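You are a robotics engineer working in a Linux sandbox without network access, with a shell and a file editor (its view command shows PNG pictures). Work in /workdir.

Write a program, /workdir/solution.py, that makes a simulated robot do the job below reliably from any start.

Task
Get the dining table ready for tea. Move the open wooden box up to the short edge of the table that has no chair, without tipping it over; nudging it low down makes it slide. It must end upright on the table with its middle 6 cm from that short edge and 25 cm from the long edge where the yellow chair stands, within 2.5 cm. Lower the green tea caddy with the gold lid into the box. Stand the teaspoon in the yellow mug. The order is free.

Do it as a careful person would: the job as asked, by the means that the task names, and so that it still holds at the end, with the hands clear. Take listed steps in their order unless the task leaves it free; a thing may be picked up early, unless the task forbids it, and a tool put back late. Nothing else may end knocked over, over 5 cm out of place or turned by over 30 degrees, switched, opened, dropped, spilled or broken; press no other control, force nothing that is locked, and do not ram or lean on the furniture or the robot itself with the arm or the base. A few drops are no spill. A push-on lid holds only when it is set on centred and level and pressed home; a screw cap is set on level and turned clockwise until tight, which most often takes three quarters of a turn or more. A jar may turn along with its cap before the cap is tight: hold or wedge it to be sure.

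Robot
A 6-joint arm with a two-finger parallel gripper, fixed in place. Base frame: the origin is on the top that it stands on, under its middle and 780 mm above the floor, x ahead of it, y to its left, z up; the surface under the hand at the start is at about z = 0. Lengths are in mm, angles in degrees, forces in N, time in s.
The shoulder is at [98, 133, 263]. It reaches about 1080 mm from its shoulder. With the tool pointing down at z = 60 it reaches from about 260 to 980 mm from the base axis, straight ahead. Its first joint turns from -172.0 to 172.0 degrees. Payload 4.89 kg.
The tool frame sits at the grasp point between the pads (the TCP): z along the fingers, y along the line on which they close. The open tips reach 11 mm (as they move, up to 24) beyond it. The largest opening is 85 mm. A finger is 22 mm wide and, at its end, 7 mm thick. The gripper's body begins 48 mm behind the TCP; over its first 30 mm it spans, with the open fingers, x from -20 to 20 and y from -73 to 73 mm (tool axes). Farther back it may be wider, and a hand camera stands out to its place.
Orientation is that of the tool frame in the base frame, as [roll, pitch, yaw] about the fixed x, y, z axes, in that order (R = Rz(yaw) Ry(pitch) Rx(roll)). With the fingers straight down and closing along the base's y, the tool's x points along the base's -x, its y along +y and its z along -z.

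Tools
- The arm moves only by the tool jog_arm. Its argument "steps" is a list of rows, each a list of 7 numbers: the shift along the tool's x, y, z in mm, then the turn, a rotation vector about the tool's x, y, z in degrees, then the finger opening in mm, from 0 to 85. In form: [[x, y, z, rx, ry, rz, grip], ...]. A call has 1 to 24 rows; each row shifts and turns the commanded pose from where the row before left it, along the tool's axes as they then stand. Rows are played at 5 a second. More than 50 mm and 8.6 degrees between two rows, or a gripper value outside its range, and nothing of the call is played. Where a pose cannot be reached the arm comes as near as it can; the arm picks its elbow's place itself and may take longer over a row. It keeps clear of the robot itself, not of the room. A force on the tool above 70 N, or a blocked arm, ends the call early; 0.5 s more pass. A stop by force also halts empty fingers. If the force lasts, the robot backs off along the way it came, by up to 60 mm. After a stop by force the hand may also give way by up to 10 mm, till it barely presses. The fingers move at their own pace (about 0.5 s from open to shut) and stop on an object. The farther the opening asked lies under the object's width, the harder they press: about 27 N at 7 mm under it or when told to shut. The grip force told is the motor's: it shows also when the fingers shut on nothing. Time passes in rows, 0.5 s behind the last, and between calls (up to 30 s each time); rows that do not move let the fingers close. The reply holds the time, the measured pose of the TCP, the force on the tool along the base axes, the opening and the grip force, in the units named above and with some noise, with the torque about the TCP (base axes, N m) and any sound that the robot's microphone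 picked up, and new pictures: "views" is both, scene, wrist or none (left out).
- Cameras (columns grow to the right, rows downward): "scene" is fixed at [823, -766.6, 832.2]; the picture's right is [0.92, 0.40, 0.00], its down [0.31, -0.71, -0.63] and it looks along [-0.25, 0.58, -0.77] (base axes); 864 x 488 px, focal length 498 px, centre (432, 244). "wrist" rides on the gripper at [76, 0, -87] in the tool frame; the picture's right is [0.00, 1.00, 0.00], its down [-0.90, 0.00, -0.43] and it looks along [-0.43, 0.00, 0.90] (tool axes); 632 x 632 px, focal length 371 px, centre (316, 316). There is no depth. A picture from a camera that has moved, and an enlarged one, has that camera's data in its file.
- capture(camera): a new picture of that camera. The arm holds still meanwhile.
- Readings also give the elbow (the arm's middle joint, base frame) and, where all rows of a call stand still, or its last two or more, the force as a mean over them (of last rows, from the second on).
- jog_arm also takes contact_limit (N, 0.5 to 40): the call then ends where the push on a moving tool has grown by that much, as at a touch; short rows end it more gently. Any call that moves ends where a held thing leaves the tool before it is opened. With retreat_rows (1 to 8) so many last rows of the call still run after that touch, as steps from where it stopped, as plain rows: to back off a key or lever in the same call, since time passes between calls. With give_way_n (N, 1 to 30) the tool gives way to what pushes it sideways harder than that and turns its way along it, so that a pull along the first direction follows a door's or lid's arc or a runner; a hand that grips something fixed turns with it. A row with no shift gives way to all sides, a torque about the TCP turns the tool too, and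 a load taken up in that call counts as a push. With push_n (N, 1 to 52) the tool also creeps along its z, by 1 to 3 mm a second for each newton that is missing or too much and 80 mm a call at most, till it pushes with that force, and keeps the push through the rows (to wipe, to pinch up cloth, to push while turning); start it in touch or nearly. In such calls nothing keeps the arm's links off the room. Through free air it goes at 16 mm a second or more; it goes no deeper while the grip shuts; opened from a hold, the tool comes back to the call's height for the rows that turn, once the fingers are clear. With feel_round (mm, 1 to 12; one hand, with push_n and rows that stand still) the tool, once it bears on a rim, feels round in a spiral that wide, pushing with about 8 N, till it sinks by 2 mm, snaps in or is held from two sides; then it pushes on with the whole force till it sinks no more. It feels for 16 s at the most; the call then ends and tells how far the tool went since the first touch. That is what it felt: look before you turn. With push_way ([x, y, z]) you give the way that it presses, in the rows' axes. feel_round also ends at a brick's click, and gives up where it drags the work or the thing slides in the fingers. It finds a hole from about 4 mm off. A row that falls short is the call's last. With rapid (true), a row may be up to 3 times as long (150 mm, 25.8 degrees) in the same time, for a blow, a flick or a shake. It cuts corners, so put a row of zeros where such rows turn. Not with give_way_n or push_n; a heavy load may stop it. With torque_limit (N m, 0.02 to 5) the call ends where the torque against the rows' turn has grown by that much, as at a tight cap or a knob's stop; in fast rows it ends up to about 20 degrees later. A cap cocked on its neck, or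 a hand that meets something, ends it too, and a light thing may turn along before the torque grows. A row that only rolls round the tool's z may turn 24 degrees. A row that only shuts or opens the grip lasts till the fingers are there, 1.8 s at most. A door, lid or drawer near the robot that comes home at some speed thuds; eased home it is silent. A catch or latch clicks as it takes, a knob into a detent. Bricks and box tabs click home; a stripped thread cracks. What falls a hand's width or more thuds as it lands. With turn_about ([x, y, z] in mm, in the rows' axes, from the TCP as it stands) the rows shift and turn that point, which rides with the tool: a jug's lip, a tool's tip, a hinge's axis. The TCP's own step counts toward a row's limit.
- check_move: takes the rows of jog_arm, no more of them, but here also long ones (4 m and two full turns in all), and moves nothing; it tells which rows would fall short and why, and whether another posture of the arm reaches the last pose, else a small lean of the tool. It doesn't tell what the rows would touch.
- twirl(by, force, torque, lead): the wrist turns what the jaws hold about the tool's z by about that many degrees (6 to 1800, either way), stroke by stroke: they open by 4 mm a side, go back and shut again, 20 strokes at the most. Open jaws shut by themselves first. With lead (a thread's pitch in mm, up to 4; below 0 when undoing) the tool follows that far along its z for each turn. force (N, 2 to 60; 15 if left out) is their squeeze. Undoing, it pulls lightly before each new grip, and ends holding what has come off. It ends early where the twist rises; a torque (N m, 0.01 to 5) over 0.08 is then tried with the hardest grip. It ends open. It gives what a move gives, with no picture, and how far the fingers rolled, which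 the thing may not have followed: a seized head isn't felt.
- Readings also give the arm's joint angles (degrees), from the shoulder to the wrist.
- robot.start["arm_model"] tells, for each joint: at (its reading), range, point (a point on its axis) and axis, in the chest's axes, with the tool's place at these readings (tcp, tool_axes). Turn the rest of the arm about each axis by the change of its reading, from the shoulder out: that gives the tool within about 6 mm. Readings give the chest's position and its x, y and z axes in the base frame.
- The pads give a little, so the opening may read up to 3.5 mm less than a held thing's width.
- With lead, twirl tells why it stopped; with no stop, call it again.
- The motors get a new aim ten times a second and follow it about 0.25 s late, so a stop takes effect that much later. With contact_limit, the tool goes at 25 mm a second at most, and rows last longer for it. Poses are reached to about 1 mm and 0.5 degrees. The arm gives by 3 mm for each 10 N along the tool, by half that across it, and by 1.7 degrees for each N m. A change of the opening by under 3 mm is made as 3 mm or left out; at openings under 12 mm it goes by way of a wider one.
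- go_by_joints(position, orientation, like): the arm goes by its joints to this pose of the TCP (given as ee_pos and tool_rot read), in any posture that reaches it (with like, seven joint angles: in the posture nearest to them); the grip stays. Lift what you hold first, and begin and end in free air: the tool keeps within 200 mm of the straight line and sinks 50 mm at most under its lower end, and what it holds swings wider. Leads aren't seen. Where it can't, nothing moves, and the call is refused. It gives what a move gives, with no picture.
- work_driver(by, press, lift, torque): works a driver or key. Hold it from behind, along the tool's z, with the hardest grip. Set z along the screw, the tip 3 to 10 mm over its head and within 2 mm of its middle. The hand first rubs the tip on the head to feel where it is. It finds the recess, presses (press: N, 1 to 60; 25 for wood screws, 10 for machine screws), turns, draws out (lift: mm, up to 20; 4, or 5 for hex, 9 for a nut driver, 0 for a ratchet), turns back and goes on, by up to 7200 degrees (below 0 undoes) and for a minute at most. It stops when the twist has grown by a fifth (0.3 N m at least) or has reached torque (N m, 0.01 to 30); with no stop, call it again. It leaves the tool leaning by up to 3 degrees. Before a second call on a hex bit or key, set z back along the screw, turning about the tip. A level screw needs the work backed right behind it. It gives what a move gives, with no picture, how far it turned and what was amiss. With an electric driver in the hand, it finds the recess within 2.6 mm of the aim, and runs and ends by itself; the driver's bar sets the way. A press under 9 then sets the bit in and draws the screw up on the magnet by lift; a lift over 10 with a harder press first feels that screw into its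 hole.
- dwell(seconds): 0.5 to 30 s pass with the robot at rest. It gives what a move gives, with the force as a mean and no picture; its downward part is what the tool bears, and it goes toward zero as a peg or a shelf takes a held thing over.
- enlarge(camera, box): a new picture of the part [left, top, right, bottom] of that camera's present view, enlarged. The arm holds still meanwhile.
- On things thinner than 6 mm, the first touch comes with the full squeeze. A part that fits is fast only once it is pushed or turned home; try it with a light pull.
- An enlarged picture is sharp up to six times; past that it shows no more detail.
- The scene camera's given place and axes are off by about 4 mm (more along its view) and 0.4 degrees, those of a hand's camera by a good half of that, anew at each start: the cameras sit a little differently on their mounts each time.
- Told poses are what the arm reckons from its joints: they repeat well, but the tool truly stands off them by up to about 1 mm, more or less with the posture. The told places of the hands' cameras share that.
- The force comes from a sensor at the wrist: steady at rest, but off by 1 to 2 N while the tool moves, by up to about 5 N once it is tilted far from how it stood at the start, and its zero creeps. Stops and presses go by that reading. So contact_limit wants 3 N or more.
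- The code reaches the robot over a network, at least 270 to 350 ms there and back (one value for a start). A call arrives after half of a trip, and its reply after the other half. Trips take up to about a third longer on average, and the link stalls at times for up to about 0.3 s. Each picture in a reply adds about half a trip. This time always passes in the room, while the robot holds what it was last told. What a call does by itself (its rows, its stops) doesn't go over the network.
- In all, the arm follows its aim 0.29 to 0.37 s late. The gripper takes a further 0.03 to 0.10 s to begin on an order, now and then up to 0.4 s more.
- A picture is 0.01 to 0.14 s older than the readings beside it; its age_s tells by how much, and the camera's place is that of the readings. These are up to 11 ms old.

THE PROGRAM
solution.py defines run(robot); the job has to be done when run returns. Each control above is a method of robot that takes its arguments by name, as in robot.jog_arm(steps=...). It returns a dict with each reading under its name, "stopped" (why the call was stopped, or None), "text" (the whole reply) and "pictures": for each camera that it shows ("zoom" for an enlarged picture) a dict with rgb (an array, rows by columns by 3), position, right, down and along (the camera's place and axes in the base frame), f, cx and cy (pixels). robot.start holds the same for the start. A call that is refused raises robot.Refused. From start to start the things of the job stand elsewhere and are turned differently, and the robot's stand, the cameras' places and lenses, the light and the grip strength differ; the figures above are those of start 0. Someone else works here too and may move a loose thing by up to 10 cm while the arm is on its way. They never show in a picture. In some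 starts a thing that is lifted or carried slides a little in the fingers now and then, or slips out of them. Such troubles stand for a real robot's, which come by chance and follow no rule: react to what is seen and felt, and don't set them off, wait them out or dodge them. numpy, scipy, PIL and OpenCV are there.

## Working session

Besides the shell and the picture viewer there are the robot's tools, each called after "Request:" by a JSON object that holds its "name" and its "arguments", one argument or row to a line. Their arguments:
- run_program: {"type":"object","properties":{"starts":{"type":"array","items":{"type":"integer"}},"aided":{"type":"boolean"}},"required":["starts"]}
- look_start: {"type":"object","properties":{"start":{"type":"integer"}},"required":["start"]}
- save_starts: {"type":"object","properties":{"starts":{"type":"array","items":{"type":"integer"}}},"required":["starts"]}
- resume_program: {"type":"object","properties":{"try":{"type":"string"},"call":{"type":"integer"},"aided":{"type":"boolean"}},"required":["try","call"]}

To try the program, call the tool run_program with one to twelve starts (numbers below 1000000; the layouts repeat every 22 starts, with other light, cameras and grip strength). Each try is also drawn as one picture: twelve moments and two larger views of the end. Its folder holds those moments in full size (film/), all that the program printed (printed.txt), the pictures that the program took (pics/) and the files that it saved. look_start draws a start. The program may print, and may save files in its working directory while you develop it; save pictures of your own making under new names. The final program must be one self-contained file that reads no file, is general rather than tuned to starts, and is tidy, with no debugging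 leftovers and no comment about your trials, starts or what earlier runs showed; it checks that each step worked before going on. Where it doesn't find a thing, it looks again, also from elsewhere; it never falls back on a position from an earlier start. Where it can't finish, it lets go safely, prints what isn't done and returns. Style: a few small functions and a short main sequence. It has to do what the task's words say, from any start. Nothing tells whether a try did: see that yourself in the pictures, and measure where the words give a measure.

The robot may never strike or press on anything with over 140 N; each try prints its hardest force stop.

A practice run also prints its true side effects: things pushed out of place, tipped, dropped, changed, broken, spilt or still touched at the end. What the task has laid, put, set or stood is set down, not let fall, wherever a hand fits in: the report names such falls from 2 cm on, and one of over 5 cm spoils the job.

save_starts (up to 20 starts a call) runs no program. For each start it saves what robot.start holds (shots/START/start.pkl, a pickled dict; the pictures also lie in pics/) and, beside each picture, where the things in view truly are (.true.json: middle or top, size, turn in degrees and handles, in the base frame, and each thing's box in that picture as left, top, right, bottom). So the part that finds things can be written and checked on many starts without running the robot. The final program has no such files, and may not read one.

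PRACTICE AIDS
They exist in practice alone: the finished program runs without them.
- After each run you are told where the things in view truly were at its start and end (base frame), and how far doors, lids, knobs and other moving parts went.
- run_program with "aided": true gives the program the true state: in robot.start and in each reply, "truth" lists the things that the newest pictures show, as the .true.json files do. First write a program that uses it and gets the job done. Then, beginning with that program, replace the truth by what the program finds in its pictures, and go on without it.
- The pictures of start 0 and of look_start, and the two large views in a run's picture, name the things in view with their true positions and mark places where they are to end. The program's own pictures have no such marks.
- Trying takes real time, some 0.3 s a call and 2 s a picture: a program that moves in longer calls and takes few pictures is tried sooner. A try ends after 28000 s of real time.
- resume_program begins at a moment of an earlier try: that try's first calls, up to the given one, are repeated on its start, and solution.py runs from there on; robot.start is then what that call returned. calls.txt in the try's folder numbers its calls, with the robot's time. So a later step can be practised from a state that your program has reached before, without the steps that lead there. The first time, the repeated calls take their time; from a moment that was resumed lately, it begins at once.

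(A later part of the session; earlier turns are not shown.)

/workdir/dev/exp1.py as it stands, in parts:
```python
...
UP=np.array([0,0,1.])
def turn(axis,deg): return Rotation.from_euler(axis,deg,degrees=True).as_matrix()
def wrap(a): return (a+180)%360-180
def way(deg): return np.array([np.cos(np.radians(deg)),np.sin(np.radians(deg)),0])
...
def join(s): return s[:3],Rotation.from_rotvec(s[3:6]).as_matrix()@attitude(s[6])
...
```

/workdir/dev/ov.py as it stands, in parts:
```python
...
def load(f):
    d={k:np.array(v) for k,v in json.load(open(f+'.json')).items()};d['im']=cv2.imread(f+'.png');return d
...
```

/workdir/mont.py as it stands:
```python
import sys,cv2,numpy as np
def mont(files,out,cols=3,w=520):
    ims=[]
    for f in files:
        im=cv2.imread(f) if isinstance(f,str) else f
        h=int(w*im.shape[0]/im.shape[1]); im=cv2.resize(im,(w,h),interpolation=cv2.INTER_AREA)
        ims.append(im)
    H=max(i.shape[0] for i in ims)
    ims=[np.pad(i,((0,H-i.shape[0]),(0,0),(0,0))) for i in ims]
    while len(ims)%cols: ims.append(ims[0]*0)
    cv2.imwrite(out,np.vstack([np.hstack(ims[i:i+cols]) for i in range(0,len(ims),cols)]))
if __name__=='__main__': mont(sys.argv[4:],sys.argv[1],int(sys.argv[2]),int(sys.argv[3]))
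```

View /workdir/pics/a.png

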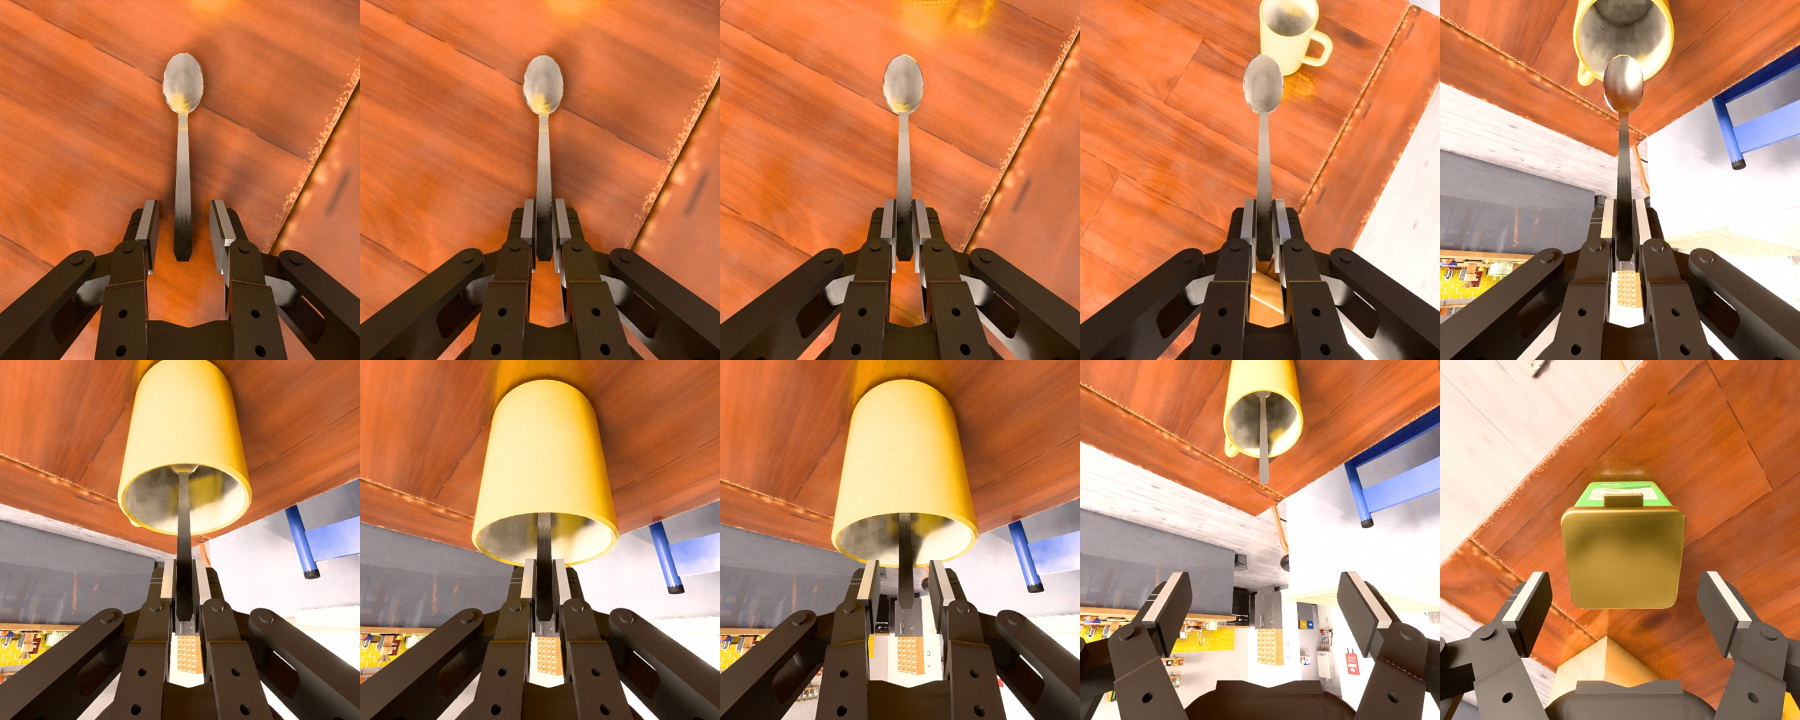

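View /workdir/pics/b.png

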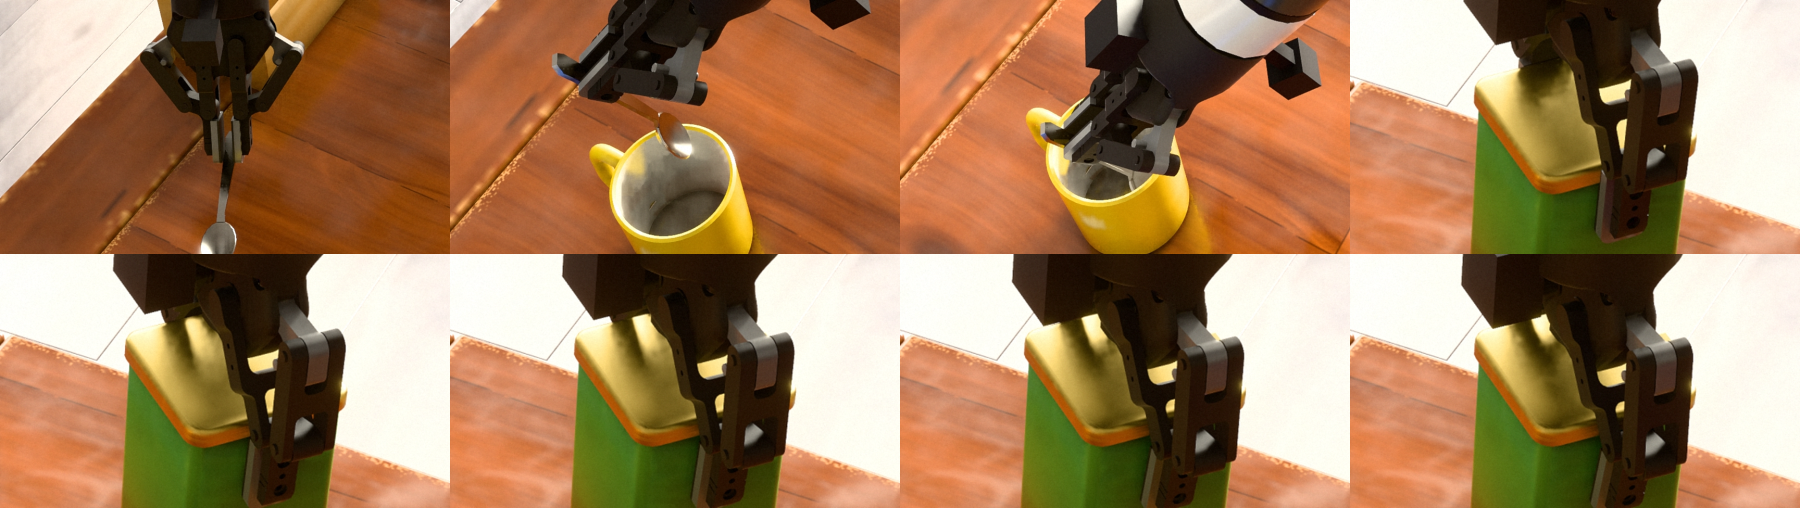

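```bash
cd /workdir; cat > dev/col.py <<'E'
import pickle,json,numpy as np,cv2,sys
sys.path.insert(0,'dev')
from exp1 import *
import matplotlib
E
python3 -c "import matplotlib" 2>&1 | tail -1
cat > dev/col.py <<'E'
import pickle,json,numpy as np,cv2,sys,itertools
sys.path.insert(0,'dev')
from exp1 import *
def proj(d,P):
    D=P-d['position'];Z=D@d['along'];return np.stack([d['cx']+d['f']*(D@d['right'])/Z,d['cy']+d['f']*(D@d['down'])/Z],-1)
def hull(d,P,er):
    m=np.zeros(d['rgb'].shape[:2],'u1');cv2.fillConvexPoly(m,cv2.convexHull(proj(d,P).astype('i4')),1)
    return cv2.erode(m,np.ones((er,er),'u1'))>0
def cub(t,sx,sy,z0,z1): return np.array(list(itertools.product((-sx,sx),(-sy,sy),(z0,z1))))@turn('z',t['yaw']).T+[*t['centre'][:2],0]
out=[]
for s in range(40):
    d=pickle.load(open(f'shots/{s}/start.pkl','rb'))
    T={x['name']:x for x in json.load(open(f'shots/{s}/pics/000_scene.true.json'))['things']}
    for cam in ('wrist','scene'):
        p=d['pictures'][cam];hsv=cv2.cvtColor(cv2.GaussianBlur(p['rgb'],(0,0),.8).astype('f4')/255,cv2.COLOR_RGB2HSV);hsv[...,0]=wrap(hsv[...,0])
        ok=np.ones(hsv.shape[:2],bool)
        if cam=='wrist': ok[365:,:200]=0;ok[365:,435:]=0;ok[555:]=0
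        m=T['yellow mug'];mc=np.array([*m['centre'][:2],0.])-19.5*way(m['yaw'])
        M={'box':hull(p,cub(T['wooden tea box'],55,100,0,85),9),'lid':hull(p,cub(T['green tea caddy'],37,37,102,102.1),9),
           'mug':hull(p,np.array([mc+39*way(a)+z*UP for a in range(0,360,20) for z in (0,92)]),9)&~hull(p,np.array([mc+45*way(a)+92*UP for a in range(0,360,20)]),1)}
        tab=(hsv[...,0]<26)&(hsv[...,0]>0)&(hsv[...,1]>.4)&(hsv[...,2]>.2)
        line=f'{s:2d} {cam[0]} tab '+' '.join('%d'%x for x in np.percentile(hsv[tab][:,0],[5,50,95]))+' s%.2f'%np.median(hsv[tab][:,1])
        for k,v in M.items():
            v=v&ok
            if v.sum()>150: line+=f' |{k} '+' '.join('%d'%x for x in np.percentile(hsv[v][:,0],[5,50,95]))+' s%.2f,%.2f'%tuple(np.percentile(hsv[v][:,1],[5,50]))
        if s<22 and cam=='wrist' or s<12: print(line)
        if s in (0,4,5,7,9,11,1,3) and cam=='wrist':
            im=cv2.applyColorMap(np.clip(hsv[...,0]*255/70,0,255).astype('u1'),cv2.COLORMAP_TURBO);im[hsv[...,1]<.2]=128;out.append(im)
sys.path.insert(0,'.')
from mont import mont
mont(out,'pics/a.png',4,400)
E
python3 dev/col.py
```

```text
ModuleNotFoundError: No module named 'matplotlib'
 0 w tab 14 18 21 s0.63 |mug 39 42 45 s0.41,0.74
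 0 s tab 16 20 24 s0.67 |box 31 32 34 s0.33,0.61 |lid 43 44 45 s0.55,0.56 |mug 45 46 47 s0.33,0.40
 1 w tab 18 21 24 s0.81 |box 29 32 34 s0.47,0.79 |lid 41 42 42 s0.71,0.74
 1 s tab 16 19 24 s0.73 |box 30 32 33 s0.60,0.81 |lid 38 39 39 s0.44,0.60 |mug 40 41 43 s0.93,1.00
 2 w tab 13 17 20 s0.63 |box 28 30 31 s0.42,0.65 |mug 41 42 44 s0.31,0.40
 2 s tab 17 19 23 s0.75 |box 28 31 32 s0.30,0.69 |lid 39 40 41 s0.62,0.64 |mug 41 42 46 s0.45,0.55
 3 w tab 19 20 23 s0.68 |box 27 31 33 s0.36,0.68 |lid 38 39 39 s0.50,0.52 |mug 41 42 43 s0.26,0.29
 3 s tab 21 23 25 s0.78 |box 31 33 35 s0.49,0.79 |lid 40 41 42 s0.39,0.63 |mug 43 45 46 s0.84,0.99
 4 w tab 16 18 23 s0.71 |box 29 31 40 s0.37,0.70 |lid 38 38 42 s0.56,0.61
 4 s tab 15 18 24 s0.63 |box 30 32 34 s0.59,0.79 |lid 36 39 41 s0.17,0.46 |mug 28 42 44 s0.94,0.99
 5 w tab 15 19 22 s0.73 |box 30 32 34 s0.40,0.79
 5 s tab 18 22 24 s0.83 |box 31 32 34 s0.29,0.77 |lid 41 41 42 s0.72,0.73 |mug 46 47 48 s0.46,0.65
 6 w tab 19 21 23 s0.73 |box 31 33 38 s0.37,0.75 |mug 41 42 43 s0.28,0.33
 6 s tab 22 25 25 s0.85 |box 33 35 44 s0.24,0.90 |lid 45 45 50 s0.38,0.74 |mug 52 55 57 s0.42,0.56
 7 w tab 20 21 24 s0.81 |box 31 32 38 s0.25,0.72 |lid 39 39 40 s0.65,0.70
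 7 s tab 20 23 25 s0.78 |box 33 34 36 s0.54,0.82 |lid 43 44 50 s0.28,0.50 |mug 41 43 46 s0.96,0.99
 8 w tab 20 22 24 s0.82 |box 27 28 33 s0.28,0.42 |lid 41 41 42 s0.74,0.76
 8 s tab 17 21 25 s0.72 |box 33 35 36 s0.57,0.82 |lid 43 44 50 s0.10,0.34 |mug 43 45 47 s0.92,0.99
 9 w tab 14 18 21 s0.55 |box 33 35 36 s0.44,0.65 |mug 47 50 51 s0.51,0.86
 9 s tab 14 18 25 s0.62 |box 33 34 35 s0.56,0.75 |lid 46 46 48 s0.21,0.33 |mug 39 44 45 s0.91,0.99
10 w tab 15 18 21 s0.64 |box 30 31 32 s0.59,0.69 |mug 40 43 45 s0.33,0.55
10 s tab 17 21 24 s0.72 |box 29 32 34 s0.21,0.70 |lid 43 44 46 s0.60,0.62 |mug 46 47 48 s0.31,0.35
11 w tab 17 20 23 s0.69 |box 32 33 35 s0.53,0.78 |lid 42 43 43 s0.54,0.56 |mug 43 45 48 s0.40,0.82
11 s tab 20 23 25 s0.80 |box 32 34 36 s0.35,0.65 |lid 45 46 46 s0.76,0.77 |mug 47 48 50 s0.56,0.75
12 w tab 18 21 24 s0.66 |box 32 33 35 s0.46,0.70 |lid 43 44 44 s0.57,0.59 |mug 44 45 47 s0.54,0.86
13 w tab 13 16 22 s0.60 |box 31 34 42 s0.48,0.62 |lid 42 42 43 s0.48,0.50 |mug 43 44 48 s0.41,0.53
14 w tab 18 21 23 s0.69 |box 31 33 34 s0.61,0.73 |mug 42 44 46 s0.29,0.63
15 w tab 19 22 25 s0.75 |box 33 34 36 s0.40,0.77 |lid 44 44 45 s0.59,0.63
16 w tab 20 22 25 s0.84 |box 27 33 34 s0.35,0.77 |lid 41 42 42 s0.67,0.71
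17 w tab 16 20 23 s0.60 |box 33 38 56 s0.22,0.58
18 w tab 20 22 25 s0.76 |box 34 35 37 s0.39,0.75
19 w tab 19 21 24 s0.76 |box 26 34 42 s0.32,0.68 |lid 41 42 42 s0.63,0.66
20 w tab 19 21 23 s0.81 |box 23 31 33 s0.25,0.84 |lid 40 41 42 s0.63,0.68
21 w tab 16 19 22 s0.62 |box 29 32 33 s0.31,0.65 |lid 40 41 42 s0.35,0.45
```

View /workdir/pics/a.png

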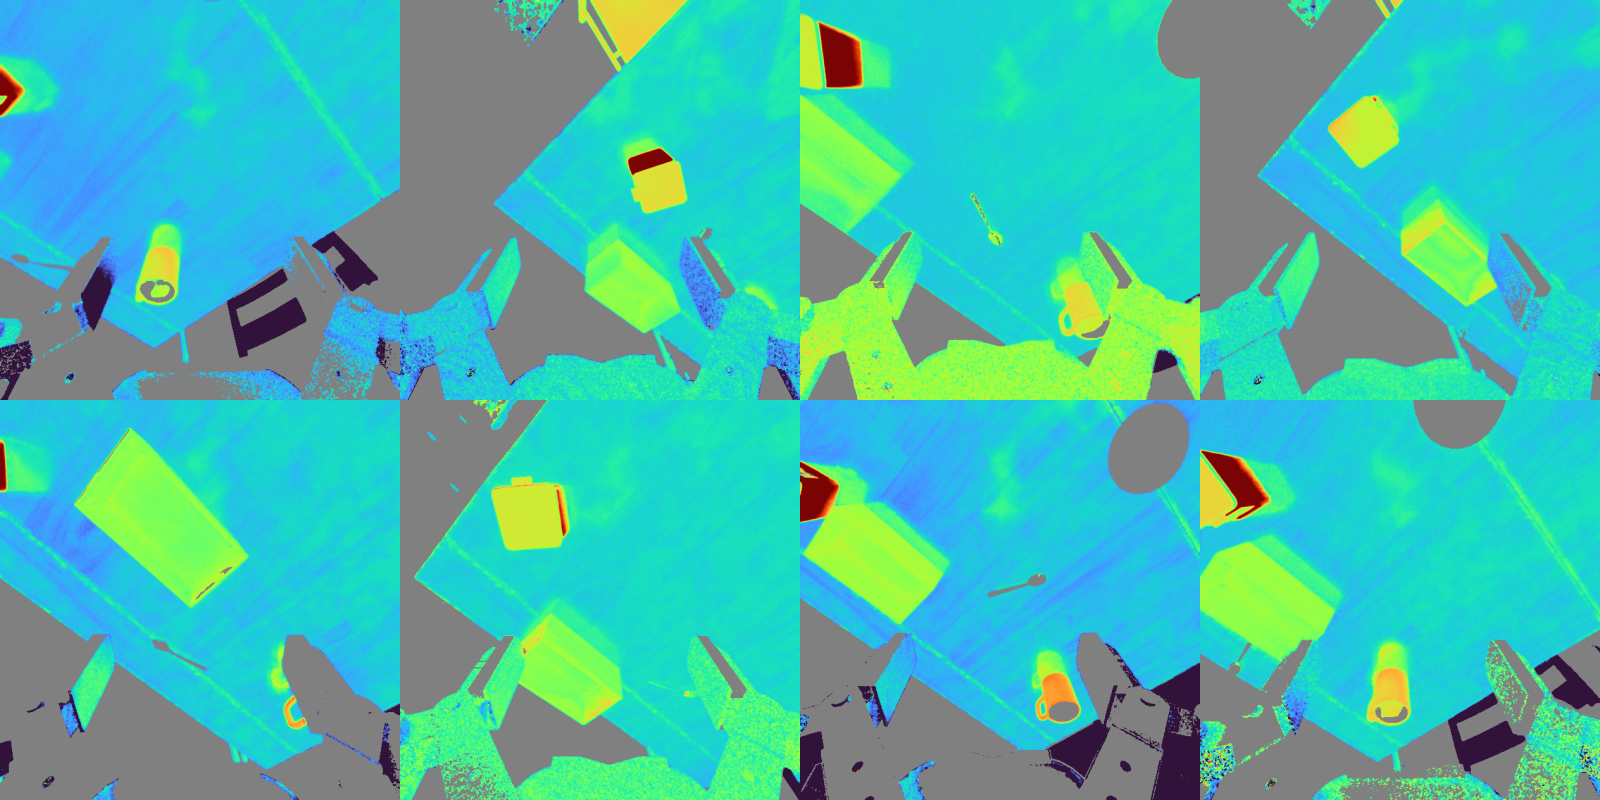

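```bash
cd /workdir; cat > dev/a_geom.py <<'E'
"""Get the table ready for tea: spoon into the mug, caddy into the box, box to the edge.

Lengths are in mm and angles in degrees. Places lie on the table top, z = 0.
"""
from collections import namedtuple
from functools import lru_cache
from itertools import product

import cv2
import numpy as np
from scipy.optimize import minimize
from scipy.spatial.transform import Rotation

UP = np.array([0.0, 0.0, 1.0])
FROM_SHORT_EDGE, FROM_LONG_EDGE = 60, 250

BOX_LENGTH, BOX_WIDTH, BOX_HEIGHT, BOX_WALL = 200, 110, 85, 6
CADDY_WIDTH, LID_WIDTH, CADDY_HEIGHT = 72, 75.4, 102
MUG_RADIUS, MUG_HEIGHT, MUG_HANDLE, MUG_FLOOR = 39, 92, 78, 4
SPOON_LENGTH = 134

OPEN = 85
SPOON_OPENING = 32
SPOON_HOLD = 22                         # from the handle's end
SPOON_LEAN = 20                         # from upright, as it is set into the mug
PAD_CORNER = np.array([-11.0, 0, 23])   # the fingertips' rear corner, in tool axes
CADDY_HOLD = 75                         # any lower and the knuckles touch the lid

# A thing's middle, and the way of its length, its lid's tab, its handle or its bowl.
Place = namedtuple("Place", "at yaw")
Pose = namedtuple("Pose", "at axes")


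class Trouble(Exception):
    """A step did not go as planned."""


# ---------------------------------------------------------------- geometry

def turn(axis, angle):
    return Rotation.from_euler(axis, angle, degrees=True).as_matrix()


def wrap(angle, period=360):
    return (angle + period / 2) % period - period / 2


def way(angle):
    return np.array([np.cos(np.radians(angle)), np.sin(np.radians(angle)), 0.0])


def bearing(vector):
    return np.degrees(np.arctan2(vector[1], vector[0]))


def gap(a, b):
    return np.linalg.norm((a - b)[:2])


def attitude(heading, tilt=0, lean=0):
    """Fingers down, camera toward heading; tilt swings them to the camera, lean sideways."""
    return turn("z", heading) @ np.diag([1.0, -1, -1]) @ turn("x", lean) @ turn("y", tilt)


def raised(pose, height):
    return Pose(pose.at + height * UP, pose.axes)


def block(low, high, spacing=1000):
    """Points of a cuboid: its corners, or a grid of the given spacing."""
    counts = np.ceil(np.abs(np.subtract(high, low)) / spacing).astype(int) + 1
    return np.array(list(product(*map(np.linspace, low, high, counts))))


def tip_reach(opening):
    return np.interp(opening, [0, 32, 55, 72, 85], [24, 23, 20, 16, 11])


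@lru_cache(maxsize=None)
def hand_points(opening):
    """Points that fill the gripper and its camera, in tool axes."""
    half, tip = opening / 2, tip_reach(opening)
    finger = np.vstack([block((-11, half, tip - 22), (11, half + 8, tip), 12),
                        block((-13, half, tip - 32), (13, half + 18, tip - 22), 12),
                        block((-19, half, -48), (19, half + 30, tip - 32), 14),
                        block((-20, 0, -78), (20, 50 + 0.55 * half, -48), 20)])
    body = np.vstack([block((-28, -40, -200), (28, 40, -78), 25),
                      block((-40, -25, -200), (40, 25, -78), 25),
                      block((-56, -16, -115), (-32, 16, -79), 16),
                      block((40, -13, -115), (98, 13, -81), 16)])
    return np.vstack([finger, finger * [1, -1, 1], body])


def clearance(points, things):
    """The least distance from the points to the standing things."""
    sizes = {"box": [(0, BOX_LENGTH / 2, BOX_WIDTH / 2, 0, BOX_HEIGHT)],
             "caddy": [(3, LID_WIDTH / 2 + 4, LID_WIDTH / 2, 0, CADDY_HEIGHT + BOX_WALL)],
             "mug": [(0, 0, 0, MUG_RADIUS, MUG_HEIGHT), (50, MUG_HANDLE - 58, 0, 8, MUG_HEIGHT)],
             "spoon": [(0, SPOON_LENGTH / 2 - 12, 0, 13, 12)],
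             "stood spoon": [(0, 0, 0, 55, 130)]}
    least = 1000.0
    for name, place in things.items():
        local = (points - place.at) @ turn("z", place.yaw)
        for ahead, length, width, radius, height in sizes[name]:
            flat = np.abs(local[:, :2] - [ahead, 0]) - [length, width]
            side = np.linalg.norm(np.maximum(flat, 0), axis=1) + np.minimum(flat.max(1), 0) - radius
            top = local[:, 2] - height
            apart = np.hypot(np.maximum(side, 0), np.maximum(top, 0))
            least = min(least, (apart + np.minimum(np.maximum(side, top), 0)).min())
    return least


# ---------------------------------------------------------------- the arm

class Arm:
    """Moves the tool between poses of the base frame and knows what it can reach."""

    def __init__(self, robot):
        self.robot, self.state, self.opening = robot, robot.start, OPEN
        model = robot.start["arm_model"]
        points = np.array(model["point"]) + robot.start["chest position"]
        across = np.array(model["axis"][1])
        link = [np.linalg.norm(np.cross(b - a, across)) for a, b in zip(points, points[1:])]
        tool = np.array(model["tcp"]) + robot.start["chest position"]
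        self.pivot = points[0]
        self.offset = (points[6] - points[0]) @ across
        self.stretch = link[2] + link[3]
        self.wrist = np.linalg.norm(np.cross(points[6] - points[4], across) * [1, 1, 0] * 0 + 0) or 100.0
        self.hand = points[5][2] - tool[2]

    @property
    def pose(self):
        axes = Rotation.from_euler("xyz", self.state["tool_rot"], degrees=True).as_matrix()
        return Pose(np.array(self.state["ee_pos"]), axes)

    @property
    def width(self):
        return self.state["grip_width"]

    def posture(self, pose):
        """The first and last joint's angles, the spare stretch, and the wrist's housings."""
        x, _, z = pose.axes.T
        centre = pose.at - self.hand * z
        swing = bearing(centre - self.pivot) - np.degrees(
            np.arcsin(min(1, self.offset / gap(centre, self.pivot))))
        across = way(swing + 90)
        link = np.cross(z, across) / np.linalg.norm(np.cross(z, across))
        knee = centre - self.wrist * link
        roll = np.degrees(np.arctan2(np.cross(x, link) @ z, -link @ x))
        spare = self.stretch - np.linalg.norm(knee - self.offset * across - self.pivot)
        housings = np.array([centre, knee, knee - 70 * across, knee - 140 * across])
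        return swing, roll, spare, housings

    def reaches(self, pose):
        _, roll, spare, _ = self.posture(pose)
        return abs(roll) < 171 and spare > 10

    def room(self, poses, opening, things, load=()):
        """How far hand, wrist and load stay off the things at these poses; < 0: no way."""
        if not all(map(self.reaches, poses)):
            return -1000
        points = np.vstack([hand_points(opening), np.reshape(load, (-1, 3))])
        hand = np.vstack([pose.at + points @ pose.axes.T for pose in poses])
        housings = np.vstack([self.posture(pose)[3] for pose in poses])
        return min(clearance(hand, things), clearance(housings, things) - 55,
                   housings[:, 2].min() - 55)

    def unwound(self, pose):
        """Place, swing from upright and heading, the last counted as the wrist winds it."""
        axis = np.cross(pose.axes[:, 2], UP)
        sine = np.linalg.norm(axis)
        swing = axis / max(sine, 1e-9) * np.arctan2(sine, -pose.axes[2, 2])
        heading = bearing(Rotation.from_rotvec(-swing).apply(pose.axes[:, 0]))
        first, roll, _, _ = self.posture(pose)
        wound = first + 180 - roll
        return np.r_[pose.at, swing, wound + wrap(heading - wound)]

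    def path(self, start, end, step=45):
        """Poses on the straight way, near enough to each other to be rows."""
        first = self.unwound(start)
        change = self.unwound(end) - first
        angle = np.hypot(np.degrees(np.linalg.norm(change[3:6])), change[6])
        count = int(max(np.linalg.norm(change[:3]) / step, angle / 7.5)) + 1
        states = first + np.linspace(0, 1, count + 1)[:, None] * change
        return [Pose(s[:3], Rotation.from_rotvec(s[3:6]).as_matrix() @ attitude(s[6])) for s in states]

    def play(self, poses, **options):
        """Send the poses as rows; tell whether the robot stopped them."""
        rows = [[*(a.axes.T @ (b.at - a.at)),
                 *Rotation.from_matrix(a.axes.T @ b.axes).as_rotvec(degrees=True), self.opening]
                for a, b in zip(poses, poses[1:] + poses[-1:])]
        for first in range(0, len(rows), 24):
            steps = np.array(rows[first:first + 24], float).tolist()
            self.state = self.robot.jog_arm(steps=steps, **options)
            if self.state["stopped"]:
                return True
        return False

    def move(self, *stops, step=45):
        """Go through free air by way of these poses."""
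        poses = [self.pose]
        for stop in stops:
            poses += self.path(poses[-1], stop, step)[1:]
        if self.play(poses):
            raise Trouble(f"the arm was stopped ({self.state['stopped']})")
        if np.linalg.norm(self.pose.at - stops[-1].at) > 8:
            raise Trouble("the arm fell short of its aim")

    def feel(self, end, force=5, step=8):
        """Go slowly toward a pose; tell whether the tool met something on the way."""
        return self.play(self.path(self.pose, end, step), contact_limit=force)

    def travel(self, end, things, load=(), step=45):
        """Go up, across and down to a pose, no higher than it takes to clear the things."""
        start, best = self.pose, None
        for level in range(0, 400, 20):
            tops = [raised(pose, max(0, level - pose.at[2])) for pose in (start, end)]
            room = self.room(self.path(*tops, 25), self.opening, things, load)
            if best is None or room > best[0]:
                best = room, tops
            if room >= 18:
                break
        if best[0] < 5:
            raise Trouble("there is no free way for the arm")
        self.move(*best[1], end, step=step)

    def grip(self, opening):
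        self.opening = opening
        self.play([self.pose] * 2)
E
python3 - <<'E'
import re
s=open('/workdir/dev/a_geom.py').read()
a=s.index("        link = [np.linalg.norm(np.cross(b - a");b=s.index("    @property\n    def pose")
s=s[:a]+'''        links = np.linalg.norm(np.cross(np.diff(points, axis=0), across), axis=1)
        tool = np.array(model["tcp"]) + robot.start["chest position"]
        centre = points[6] + (points[5] - points[6]) @ model["axis"][6] * np.array(model["axis"][6])
        self.pivot = points[0]
        self.offset = (centre - self.pivot) @ across
        self.stretch = links[2] + links[3]
        self.wrist = np.linalg.norm(centre - points[5])
        self.hand = np.linalg.norm(tool - centre)

'''+s[b:]
open('/workdir/dev/a_geom.py','w').write(s)
E
cat > dev/c_task.py <<'E'


# ---------------------------------------------------------------- the spoon

def spoon_in_hand(tilt):
    """Points along the held spoon in tool axes, from the handle's end to the tip."""
    along = np.linspace(-SPOON_HOLD, SPOON_LENGTH - SPOON_HOLD, 8)[:, None]
    return PAD_CORNER + (along * [1, 0, 0] + [0, 0, -5]) @ turn("y", tilt)


def plan_spoon_stand(arm, things, tilt):
    """The pose that stands the held spoon on the mug's floor, and the room it has."""
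    mug, load, options = things["mug"], spoon_in_hand(tilt), []
    for aside in range(-120, 121, 20):
        heading = bearing(arm.pivot - mug.at) + aside
        axes = attitude(heading, tilt + SPOON_LEAN - 90)
        pose = Pose(mug.at + 12 * way(heading) + MUG_FLOOR * UP - axes @ load[-1], axes)
        room = arm.room([pose, raised(pose, MUG_HEIGHT + 25)], SPOON_OPENING, others(things, "mug"))
        options.append((min(room, 40) - 0.05 * abs(aside), pose))
    return max(options, key=lambda option: option[0])


def plan_spoon_grip(arm, things):
    """A pinch near the handle's end, tilted to the bowl as far as there is room."""
    spoon, options = things["spoon"], []
    hold = spoon.at - (SPOON_LENGTH / 2 - SPOON_HOLD) * way(spoon.yaw)
    for tilt, askew in product((30, 20, 10, 0, -10), (0, 6, -6, 12, -12)):
        axes = attitude(spoon.yaw + askew, tilt)
        pose = Pose(hold - axes @ PAD_CORNER, axes)
        room = arm.room([raised(pose, h) for h in (0, 40, 80, 120)], SPOON_OPENING,
                        others(things, "spoon"))
        if room > 4:
            options.append((min(room, 20) + 0.3 * tilt - 0.7 * abs(askew), pose, tilt))
    if not options:
        raise Trouble("there is no room to pinch the spoon")
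    return max(options, key=lambda option: option[0])[1:]


def pick_spoon(arm, eyes):
    """Pinch the spoon off the table; return the tool's tilt against it."""
    arm.grip(SPOON_OPENING)
    for _ in range(4):
        pose, tilt = plan_spoon_grip(arm, eyes.things)
        arm.travel(raised(pose, 120), eyes.things)
        if eyes.stayed("spoon", 6):
            break
    else:
        raise Trouble("the spoon keeps moving")
    pose, tilt = plan_spoon_grip(arm, eyes.things)
    arm.travel(raised(pose, 100), eyes.things)
    if arm.feel(raised(pose, 14)) or not eyes.stayed("spoon", 6):
        raise Trouble("the way down to the spoon has changed")
    if not arm.feel(raised(pose, -6), force=4, step=2) or arm.pose.at[2] > pose.at[2] + 4:
        raise Trouble("the fingertips did not find the table")
    arm.move(raised(arm.pose, 1))
    arm.grip(0)
    check_hold(arm, "spoon")
    del eyes.things["spoon"]
    arm.move(raised(arm.pose, 40), step=15)
    check_hold(arm, "spoon")
    return tilt


def stand_spoon(arm, eyes):
    """Take the spoon by its handle and set it down in the mug, bowl first."""
    eyes.inspect("mug")
    tilt = pick_spoon(arm, eyes)
    for _ in range(4):
        room, pose = plan_spoon_stand(arm, eyes.things, tilt)
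        if room < 0:
            raise Trouble("there is no room at the mug")
        arm.travel(raised(pose, MUG_HEIGHT + 25), eyes.things, spoon_in_hand(tilt), step=30)
        check_hold(arm, "spoon")
        if eyes.stayed("mug", 5):
            break
    else:
        raise Trouble("the mug keeps moving")
    if arm.feel(raised(pose, 22), force=3) or not eyes.stayed("mug", 12):
        raise Trouble("the spoon missed the mug")
    arm.feel(raised(pose, -8), force=3, step=2)
    check_hold(arm, "spoon")
    arm.grip(SPOON_OPENING)
    eyes.things["stood spoon"] = eyes.things["mug"]
    back = Pose(arm.pose.at - 50 * arm.pose.axes[:, 2], arm.pose.axes)
    arm.move(back, raised(back, 50), step=20)


# ---------------------------------------------------------------- the caddy

def plan_upright(arm, place, height, opening, things):
    """Of the two upright poses over a place, half a turn apart, the better one."""
    options = []
    for heading in (place.yaw, place.yaw + 180):
        pose = Pose(place.at + height * UP, attitude(heading))
        room = arm.room([raised(pose, h) for h in (0, 30, 60, BOX_HEIGHT + 20)], opening, things)
        options.append((min(room, 15) - 0.01 * abs(arm.posture(pose)[1]), room, pose))
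    _, room, pose = max(options, key=lambda option: option[0])
    if room < 1:
        raise Trouble("the caddy cannot be handled there")
    return pose


def plan_caddy_drop(arm, things):
    """The pose that stands the caddy amid the box, the fingers toward its ends."""
    box = things["box"]
    return plan_upright(arm, Place(box.at, box.yaw + 90), CADDY_HOLD + BOX_WALL, OPEN,
                        others(things, "box", "caddy"))


def pick_caddy(arm, eyes):
    """Take the caddy by the two sides that have neither tab nor hinge."""
    arm.grip(OPEN)
    for _ in range(5):
        pose = plan_upright(arm, eyes.things["caddy"], CADDY_HOLD, OPEN, others(eyes.things, "caddy"))
        arm.travel(raised(pose, 70), eyes.things)
        if eyes.stayed("caddy", 2):
            break
    else:
        raise Trouble("the caddy keeps moving")
    pose = plan_upright(arm, eyes.things["caddy"], CADDY_HOLD, OPEN, others(eyes.things, "caddy"))
    arm.move(raised(pose, 55))
    if arm.feel(pose, force=4) or not eyes.stayed("caddy", 6):
        raise Trouble("the way down to the caddy has changed")
    arm.grip(60)
    check_hold(arm, "caddy")
    del eyes.things["caddy"]
    arm.move(raised(arm.pose, 30), step=10)
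    check_hold(arm, "caddy")


def lower_caddy(arm, eyes):
    """Lower the caddy into the box until it stands on the box's floor."""
    eyes.inspect("box")
    plan_caddy_drop(arm, eyes.things)
    eyes.inspect("caddy")
    pick_caddy(arm, eyes)
    load = block((-38, -38, 0), (38, 38, CADDY_HOLD), 20)
    for _ in range(4):
        pose = plan_caddy_drop(arm, eyes.things)
        arm.travel(raised(pose, BOX_HEIGHT + 20), eyes.things, load, step=25)
        check_hold(arm, "caddy")
        if eyes.stayed("box", 3):
            break
    else:
        raise Trouble("the box keeps moving")
    if not arm.feel(raised(pose, -10), step=5) or arm.pose.at[2] > pose.at[2] + 30:
        raise Trouble("the caddy did not come to stand on the box's floor")
    check_hold(arm, "caddy")
    arm.grip(OPEN)
    eyes.things["caddy"] = Place(arm.pose.at * [1, 1, 0], eyes.things["box"].yaw + 90)
    arm.move(raised(arm.pose, 70), step=15)


# ---------------------------------------------------------------- the box

def plan_push(arm, box, goal, side, things):
    """Two fingertips low on one wall, pushing the box level with its goal.

    Returns the push's merit, its first and last pose, the opening and the box's new place.
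    """
    heading = box.yaw + side
    distance = (goal.at - box.at) @ way(heading)
    twist = np.clip(wrap(goal.yaw - box.yaw, 180), -abs(distance) / 8, abs(distance) / 8)
    after = Place(box.at + distance * way(heading + twist / 2), box.yaw + twist)
    depth, opening = (BOX_WIDTH / 2, OPEN) if side % 180 else (BOX_LENGTH / 2, 60)
    outline = block((-BOX_LENGTH / 2, -BOX_WIDTH / 2, 5), (BOX_LENGTH / 2, BOX_WIDTH / 2, 5), 15)
    swept = np.vstack([at + outline @ turn("z", box.yaw).T for at in np.linspace(box.at, after.at, 12)])

    def behind(place, lean, back):
        ahead = way(place.yaw + side)
        axes = attitude(place.yaw + side + 180, -15, lean)
        tips = axes @ [-11, 0, tip_reach(opening)]
        lowest = (hand_points(opening) @ axes[2]).min()
        return Pose(place.at - (depth + back) * ahead - tips * [1, 1, 0] + (12 - lowest) * UP, axes)

    options = []
    for lean in (0, 15, -15, 30, -30):
        first, last = behind(box, lean, 14), behind(after, lean, 0)
        poses = arm.path(first, last) + [raised(first, 60), raised(first, 110), raised(last, 110)]
        room = min(arm.room(poses, opening, things), clearance(swept, things))
        options.append((min(room, 20) - 0.2 * abs(lean), first, last, opening, after))
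    return max(options, key=lambda option: option[0])


def choose_push(arm, things, goal):
    """The first of the one or two pushes that take the box to its goal."""
    box = things["box"]
    inside = ["caddy"] if "caddy" in things and in_box(things["caddy"], box) else []
    things = others(things, "box", *inside)
    sides = [side for side in (0, 180, 90, 270) if (goal.at - box.at) @ way(box.yaw + side) > 6]
    options = []
    for rank, side in enumerate(sides):
        push = plan_push(arm, box, goal, side, things)
        rest = [plan_push(arm, push[-1], goal, other, things)[0] for other in sides if other != side]
        if push[0] > 0:
            options.append((min([push[0], *rest]) - 5 * rank, push[1:]))
    if not options:
        raise Trouble("there is no room to push the box")
    return max(options, key=lambda option: option[0])[1]


def slide_box(arm, eyes):
    """Nudge the box low down, along and then toward the short edge."""
    eyes.inspect("box")
    for _ in range(10):
        if gap(eyes.things["box"].at, eyes.goal.at) < 10:
            return
        first, last, opening, after = choose_push(arm, eyes.things, eyes.goal)
        arm.grip(opening)
        arm.travel(raised(first, 110), eyes.things)
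        if not eyes.stayed("box", 5):
            continue
        if arm.feel(first, step=15) or arm.feel(last, force=15, step=15):
            raise Trouble("the push met something")
        clear = Pose(last.at + 14 * way(bearing(last.axes[:, 0])), last.axes)
        arm.move(clear, raised(clear, 110), step=25)
        eyes.shift_box(after)
        eyes.inspect("box")


# ---------------------------------------------------------------- the job

def others(things, *names):
    return {name: place for name, place in things.items() if name not in names}


def in_box(caddy, box):
    along, across, _ = np.abs((caddy.at - box.at) @ turn("z", box.yaw))
    return along < (BOX_LENGTH - CADDY_WIDTH) / 2 + 5 and across < (BOX_WIDTH - CADDY_WIDTH) / 2 + 5


def check_hold(arm, name):
    low, high = {"spoon": (4, 18), "caddy": (68, 80)}[name]
    if not low < arm.width < high:
        raise Trouble(f"the {name} is not in the fingers")


def run(robot):
    arm = Arm(robot)
    eyes = Eyes(robot, arm)
    eyes.survey()
    for step in (stand_spoon, lower_caddy, slide_box):
        try:
            step(arm, eyes)
        except Trouble as trouble:
            print("TROUBLE", step.__name__, trouble, arm.state["text"][:400])
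            eyes.snap("trouble")
            arm.grip(OPEN)
            arm.move(raised(arm.pose, 100))
            eyes.survey()
    eyes.inspect("mug")
E
cat > dev/b_truth.py <<'E'


import pickle
NAMES={"box":"wooden tea box","caddy":"green tea caddy","mug":"yellow mug","spoon":"teaspoon"}
def true_place(name,t):
    c=np.array([*t['centre'][:2],0.])
    return {"box":Place(c,t['yaw']+90),"caddy":Place(c,t['yaw']-90),"mug":Place(c-19.5*way(t['yaw']),t['yaw']),"spoon":Place(c,t['yaw']+90)}[name]
class Eyes:
    def __init__(s,robot,arm):
        s.robot,s.arm,s.things,s.n=robot,arm,{},0
        s.T={t['name']:t for t in robot.start['truth']}
        s.goal=Place(np.array([*s.T['yellow mug']['centre'][:2],0.])+[-233,-489,0],43.6)
    def snap(s,tag):
        r=s.robot.capture(camera='wrist');s.n+=1
        old=dict(s.T);s.T.update({t['name']:t for t in r['truth']})
        pic=dict(r['pictures']['wrist']);rgb=pic.pop('rgb');pic['png']=cv2.imencode('.jpg',rgb,[1,98])[1]
        pickle.dump(dict(pic=pic,truth=s.T,tag=tag,pose=tuple(s.arm.pose),width=s.arm.width,known={k:tuple(v) for k,v in s.things.items()}),open(f'v{s.n:02d}.pkl','wb'))
        ch=[f"{k}:{t['centre']} y{t['yaw']} t{t['tilt']}" for k,n in NAMES.items() for t in [s.T[n]] if np.abs(np.subtract(t['centre'],old[n]['centre'])).max()>2]
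        print(s.n,tag,s.arm.state['clock'],s.arm.state['ee_pos'],s.arm.width,*ch)
    def survey(s):
        s.arm.grip(OPEN)
        for az in (-70,-35,0,35)[::1 if bearing(s.arm.pose.at)<-17 else -1]:
            s.arm.travel(Pose(s.arm.pivot*[1,1,0]+560*way(az)+520*UP,attitude(az+180)),s.things);s.snap('survey')
        s.things={k:true_place(k,s.T[n]) for k,n in NAMES.items()}
    def stayed(s,name,tol):
        s.snap('stayed '+name);old=s.things[name];new=s.things[name]=true_place(name,s.T[NAMES[name]])
        return gap(old.at,new.at)<tol
    def inspect(s,name):
        at=s.things[name].at;az=bearing(at-s.arm.pivot)
        for back in range(20,300,20):
            pose=Pose(at-back*way(az)+260*UP,attitude(az+180))
            if s.arm.reaches(pose): break
        s.arm.grip(OPEN);s.arm.travel(pose,s.things);s.snap('inspect '+name);s.things[name]=true_place(name,s.T[NAMES[name]])
    def shift_box(s,after):
        if 'caddy' in s.things and in_box(s.things['caddy'],s.things['box']): s.things['caddy']=Place(after.at,after.yaw+90)
        s.things['box']=after
E
cat dev/a_geom.py dev/b_truth.py dev/c_task.py > solution.py; python3 - <<'E'
import pickle,sys
sys.path.insert(0,'/workdir')
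import solution as S
class R: start=pickle.load(open('/workdir/shots/3/start.pkl','rb'))
a=S.Arm(R);print(a.pivot,a.offset,a.stretch,a.wrist,a.hand,a.posture(a.pose)[:3],R.start['joint angles'],len(S.hand_points(85)))
print(S.spoon_in_hand(30)[[0,-1]])
E
```

```text
[ 60.    0.  263.1] 134.005450268128 817.0926383070398 99.99260474584754 242.07560330314007 (np.float64(-52.38620481324057), np.float64(-52.38620481324058), np.float64(375.2357364132861)) [-52.4, -8.6, 0.0, 114.6, 106.1, 90.0, -52.4] 576
[[-27.55255888   0.           7.66987298]
 [ 88.49484522   0.          74.66987298]]
```

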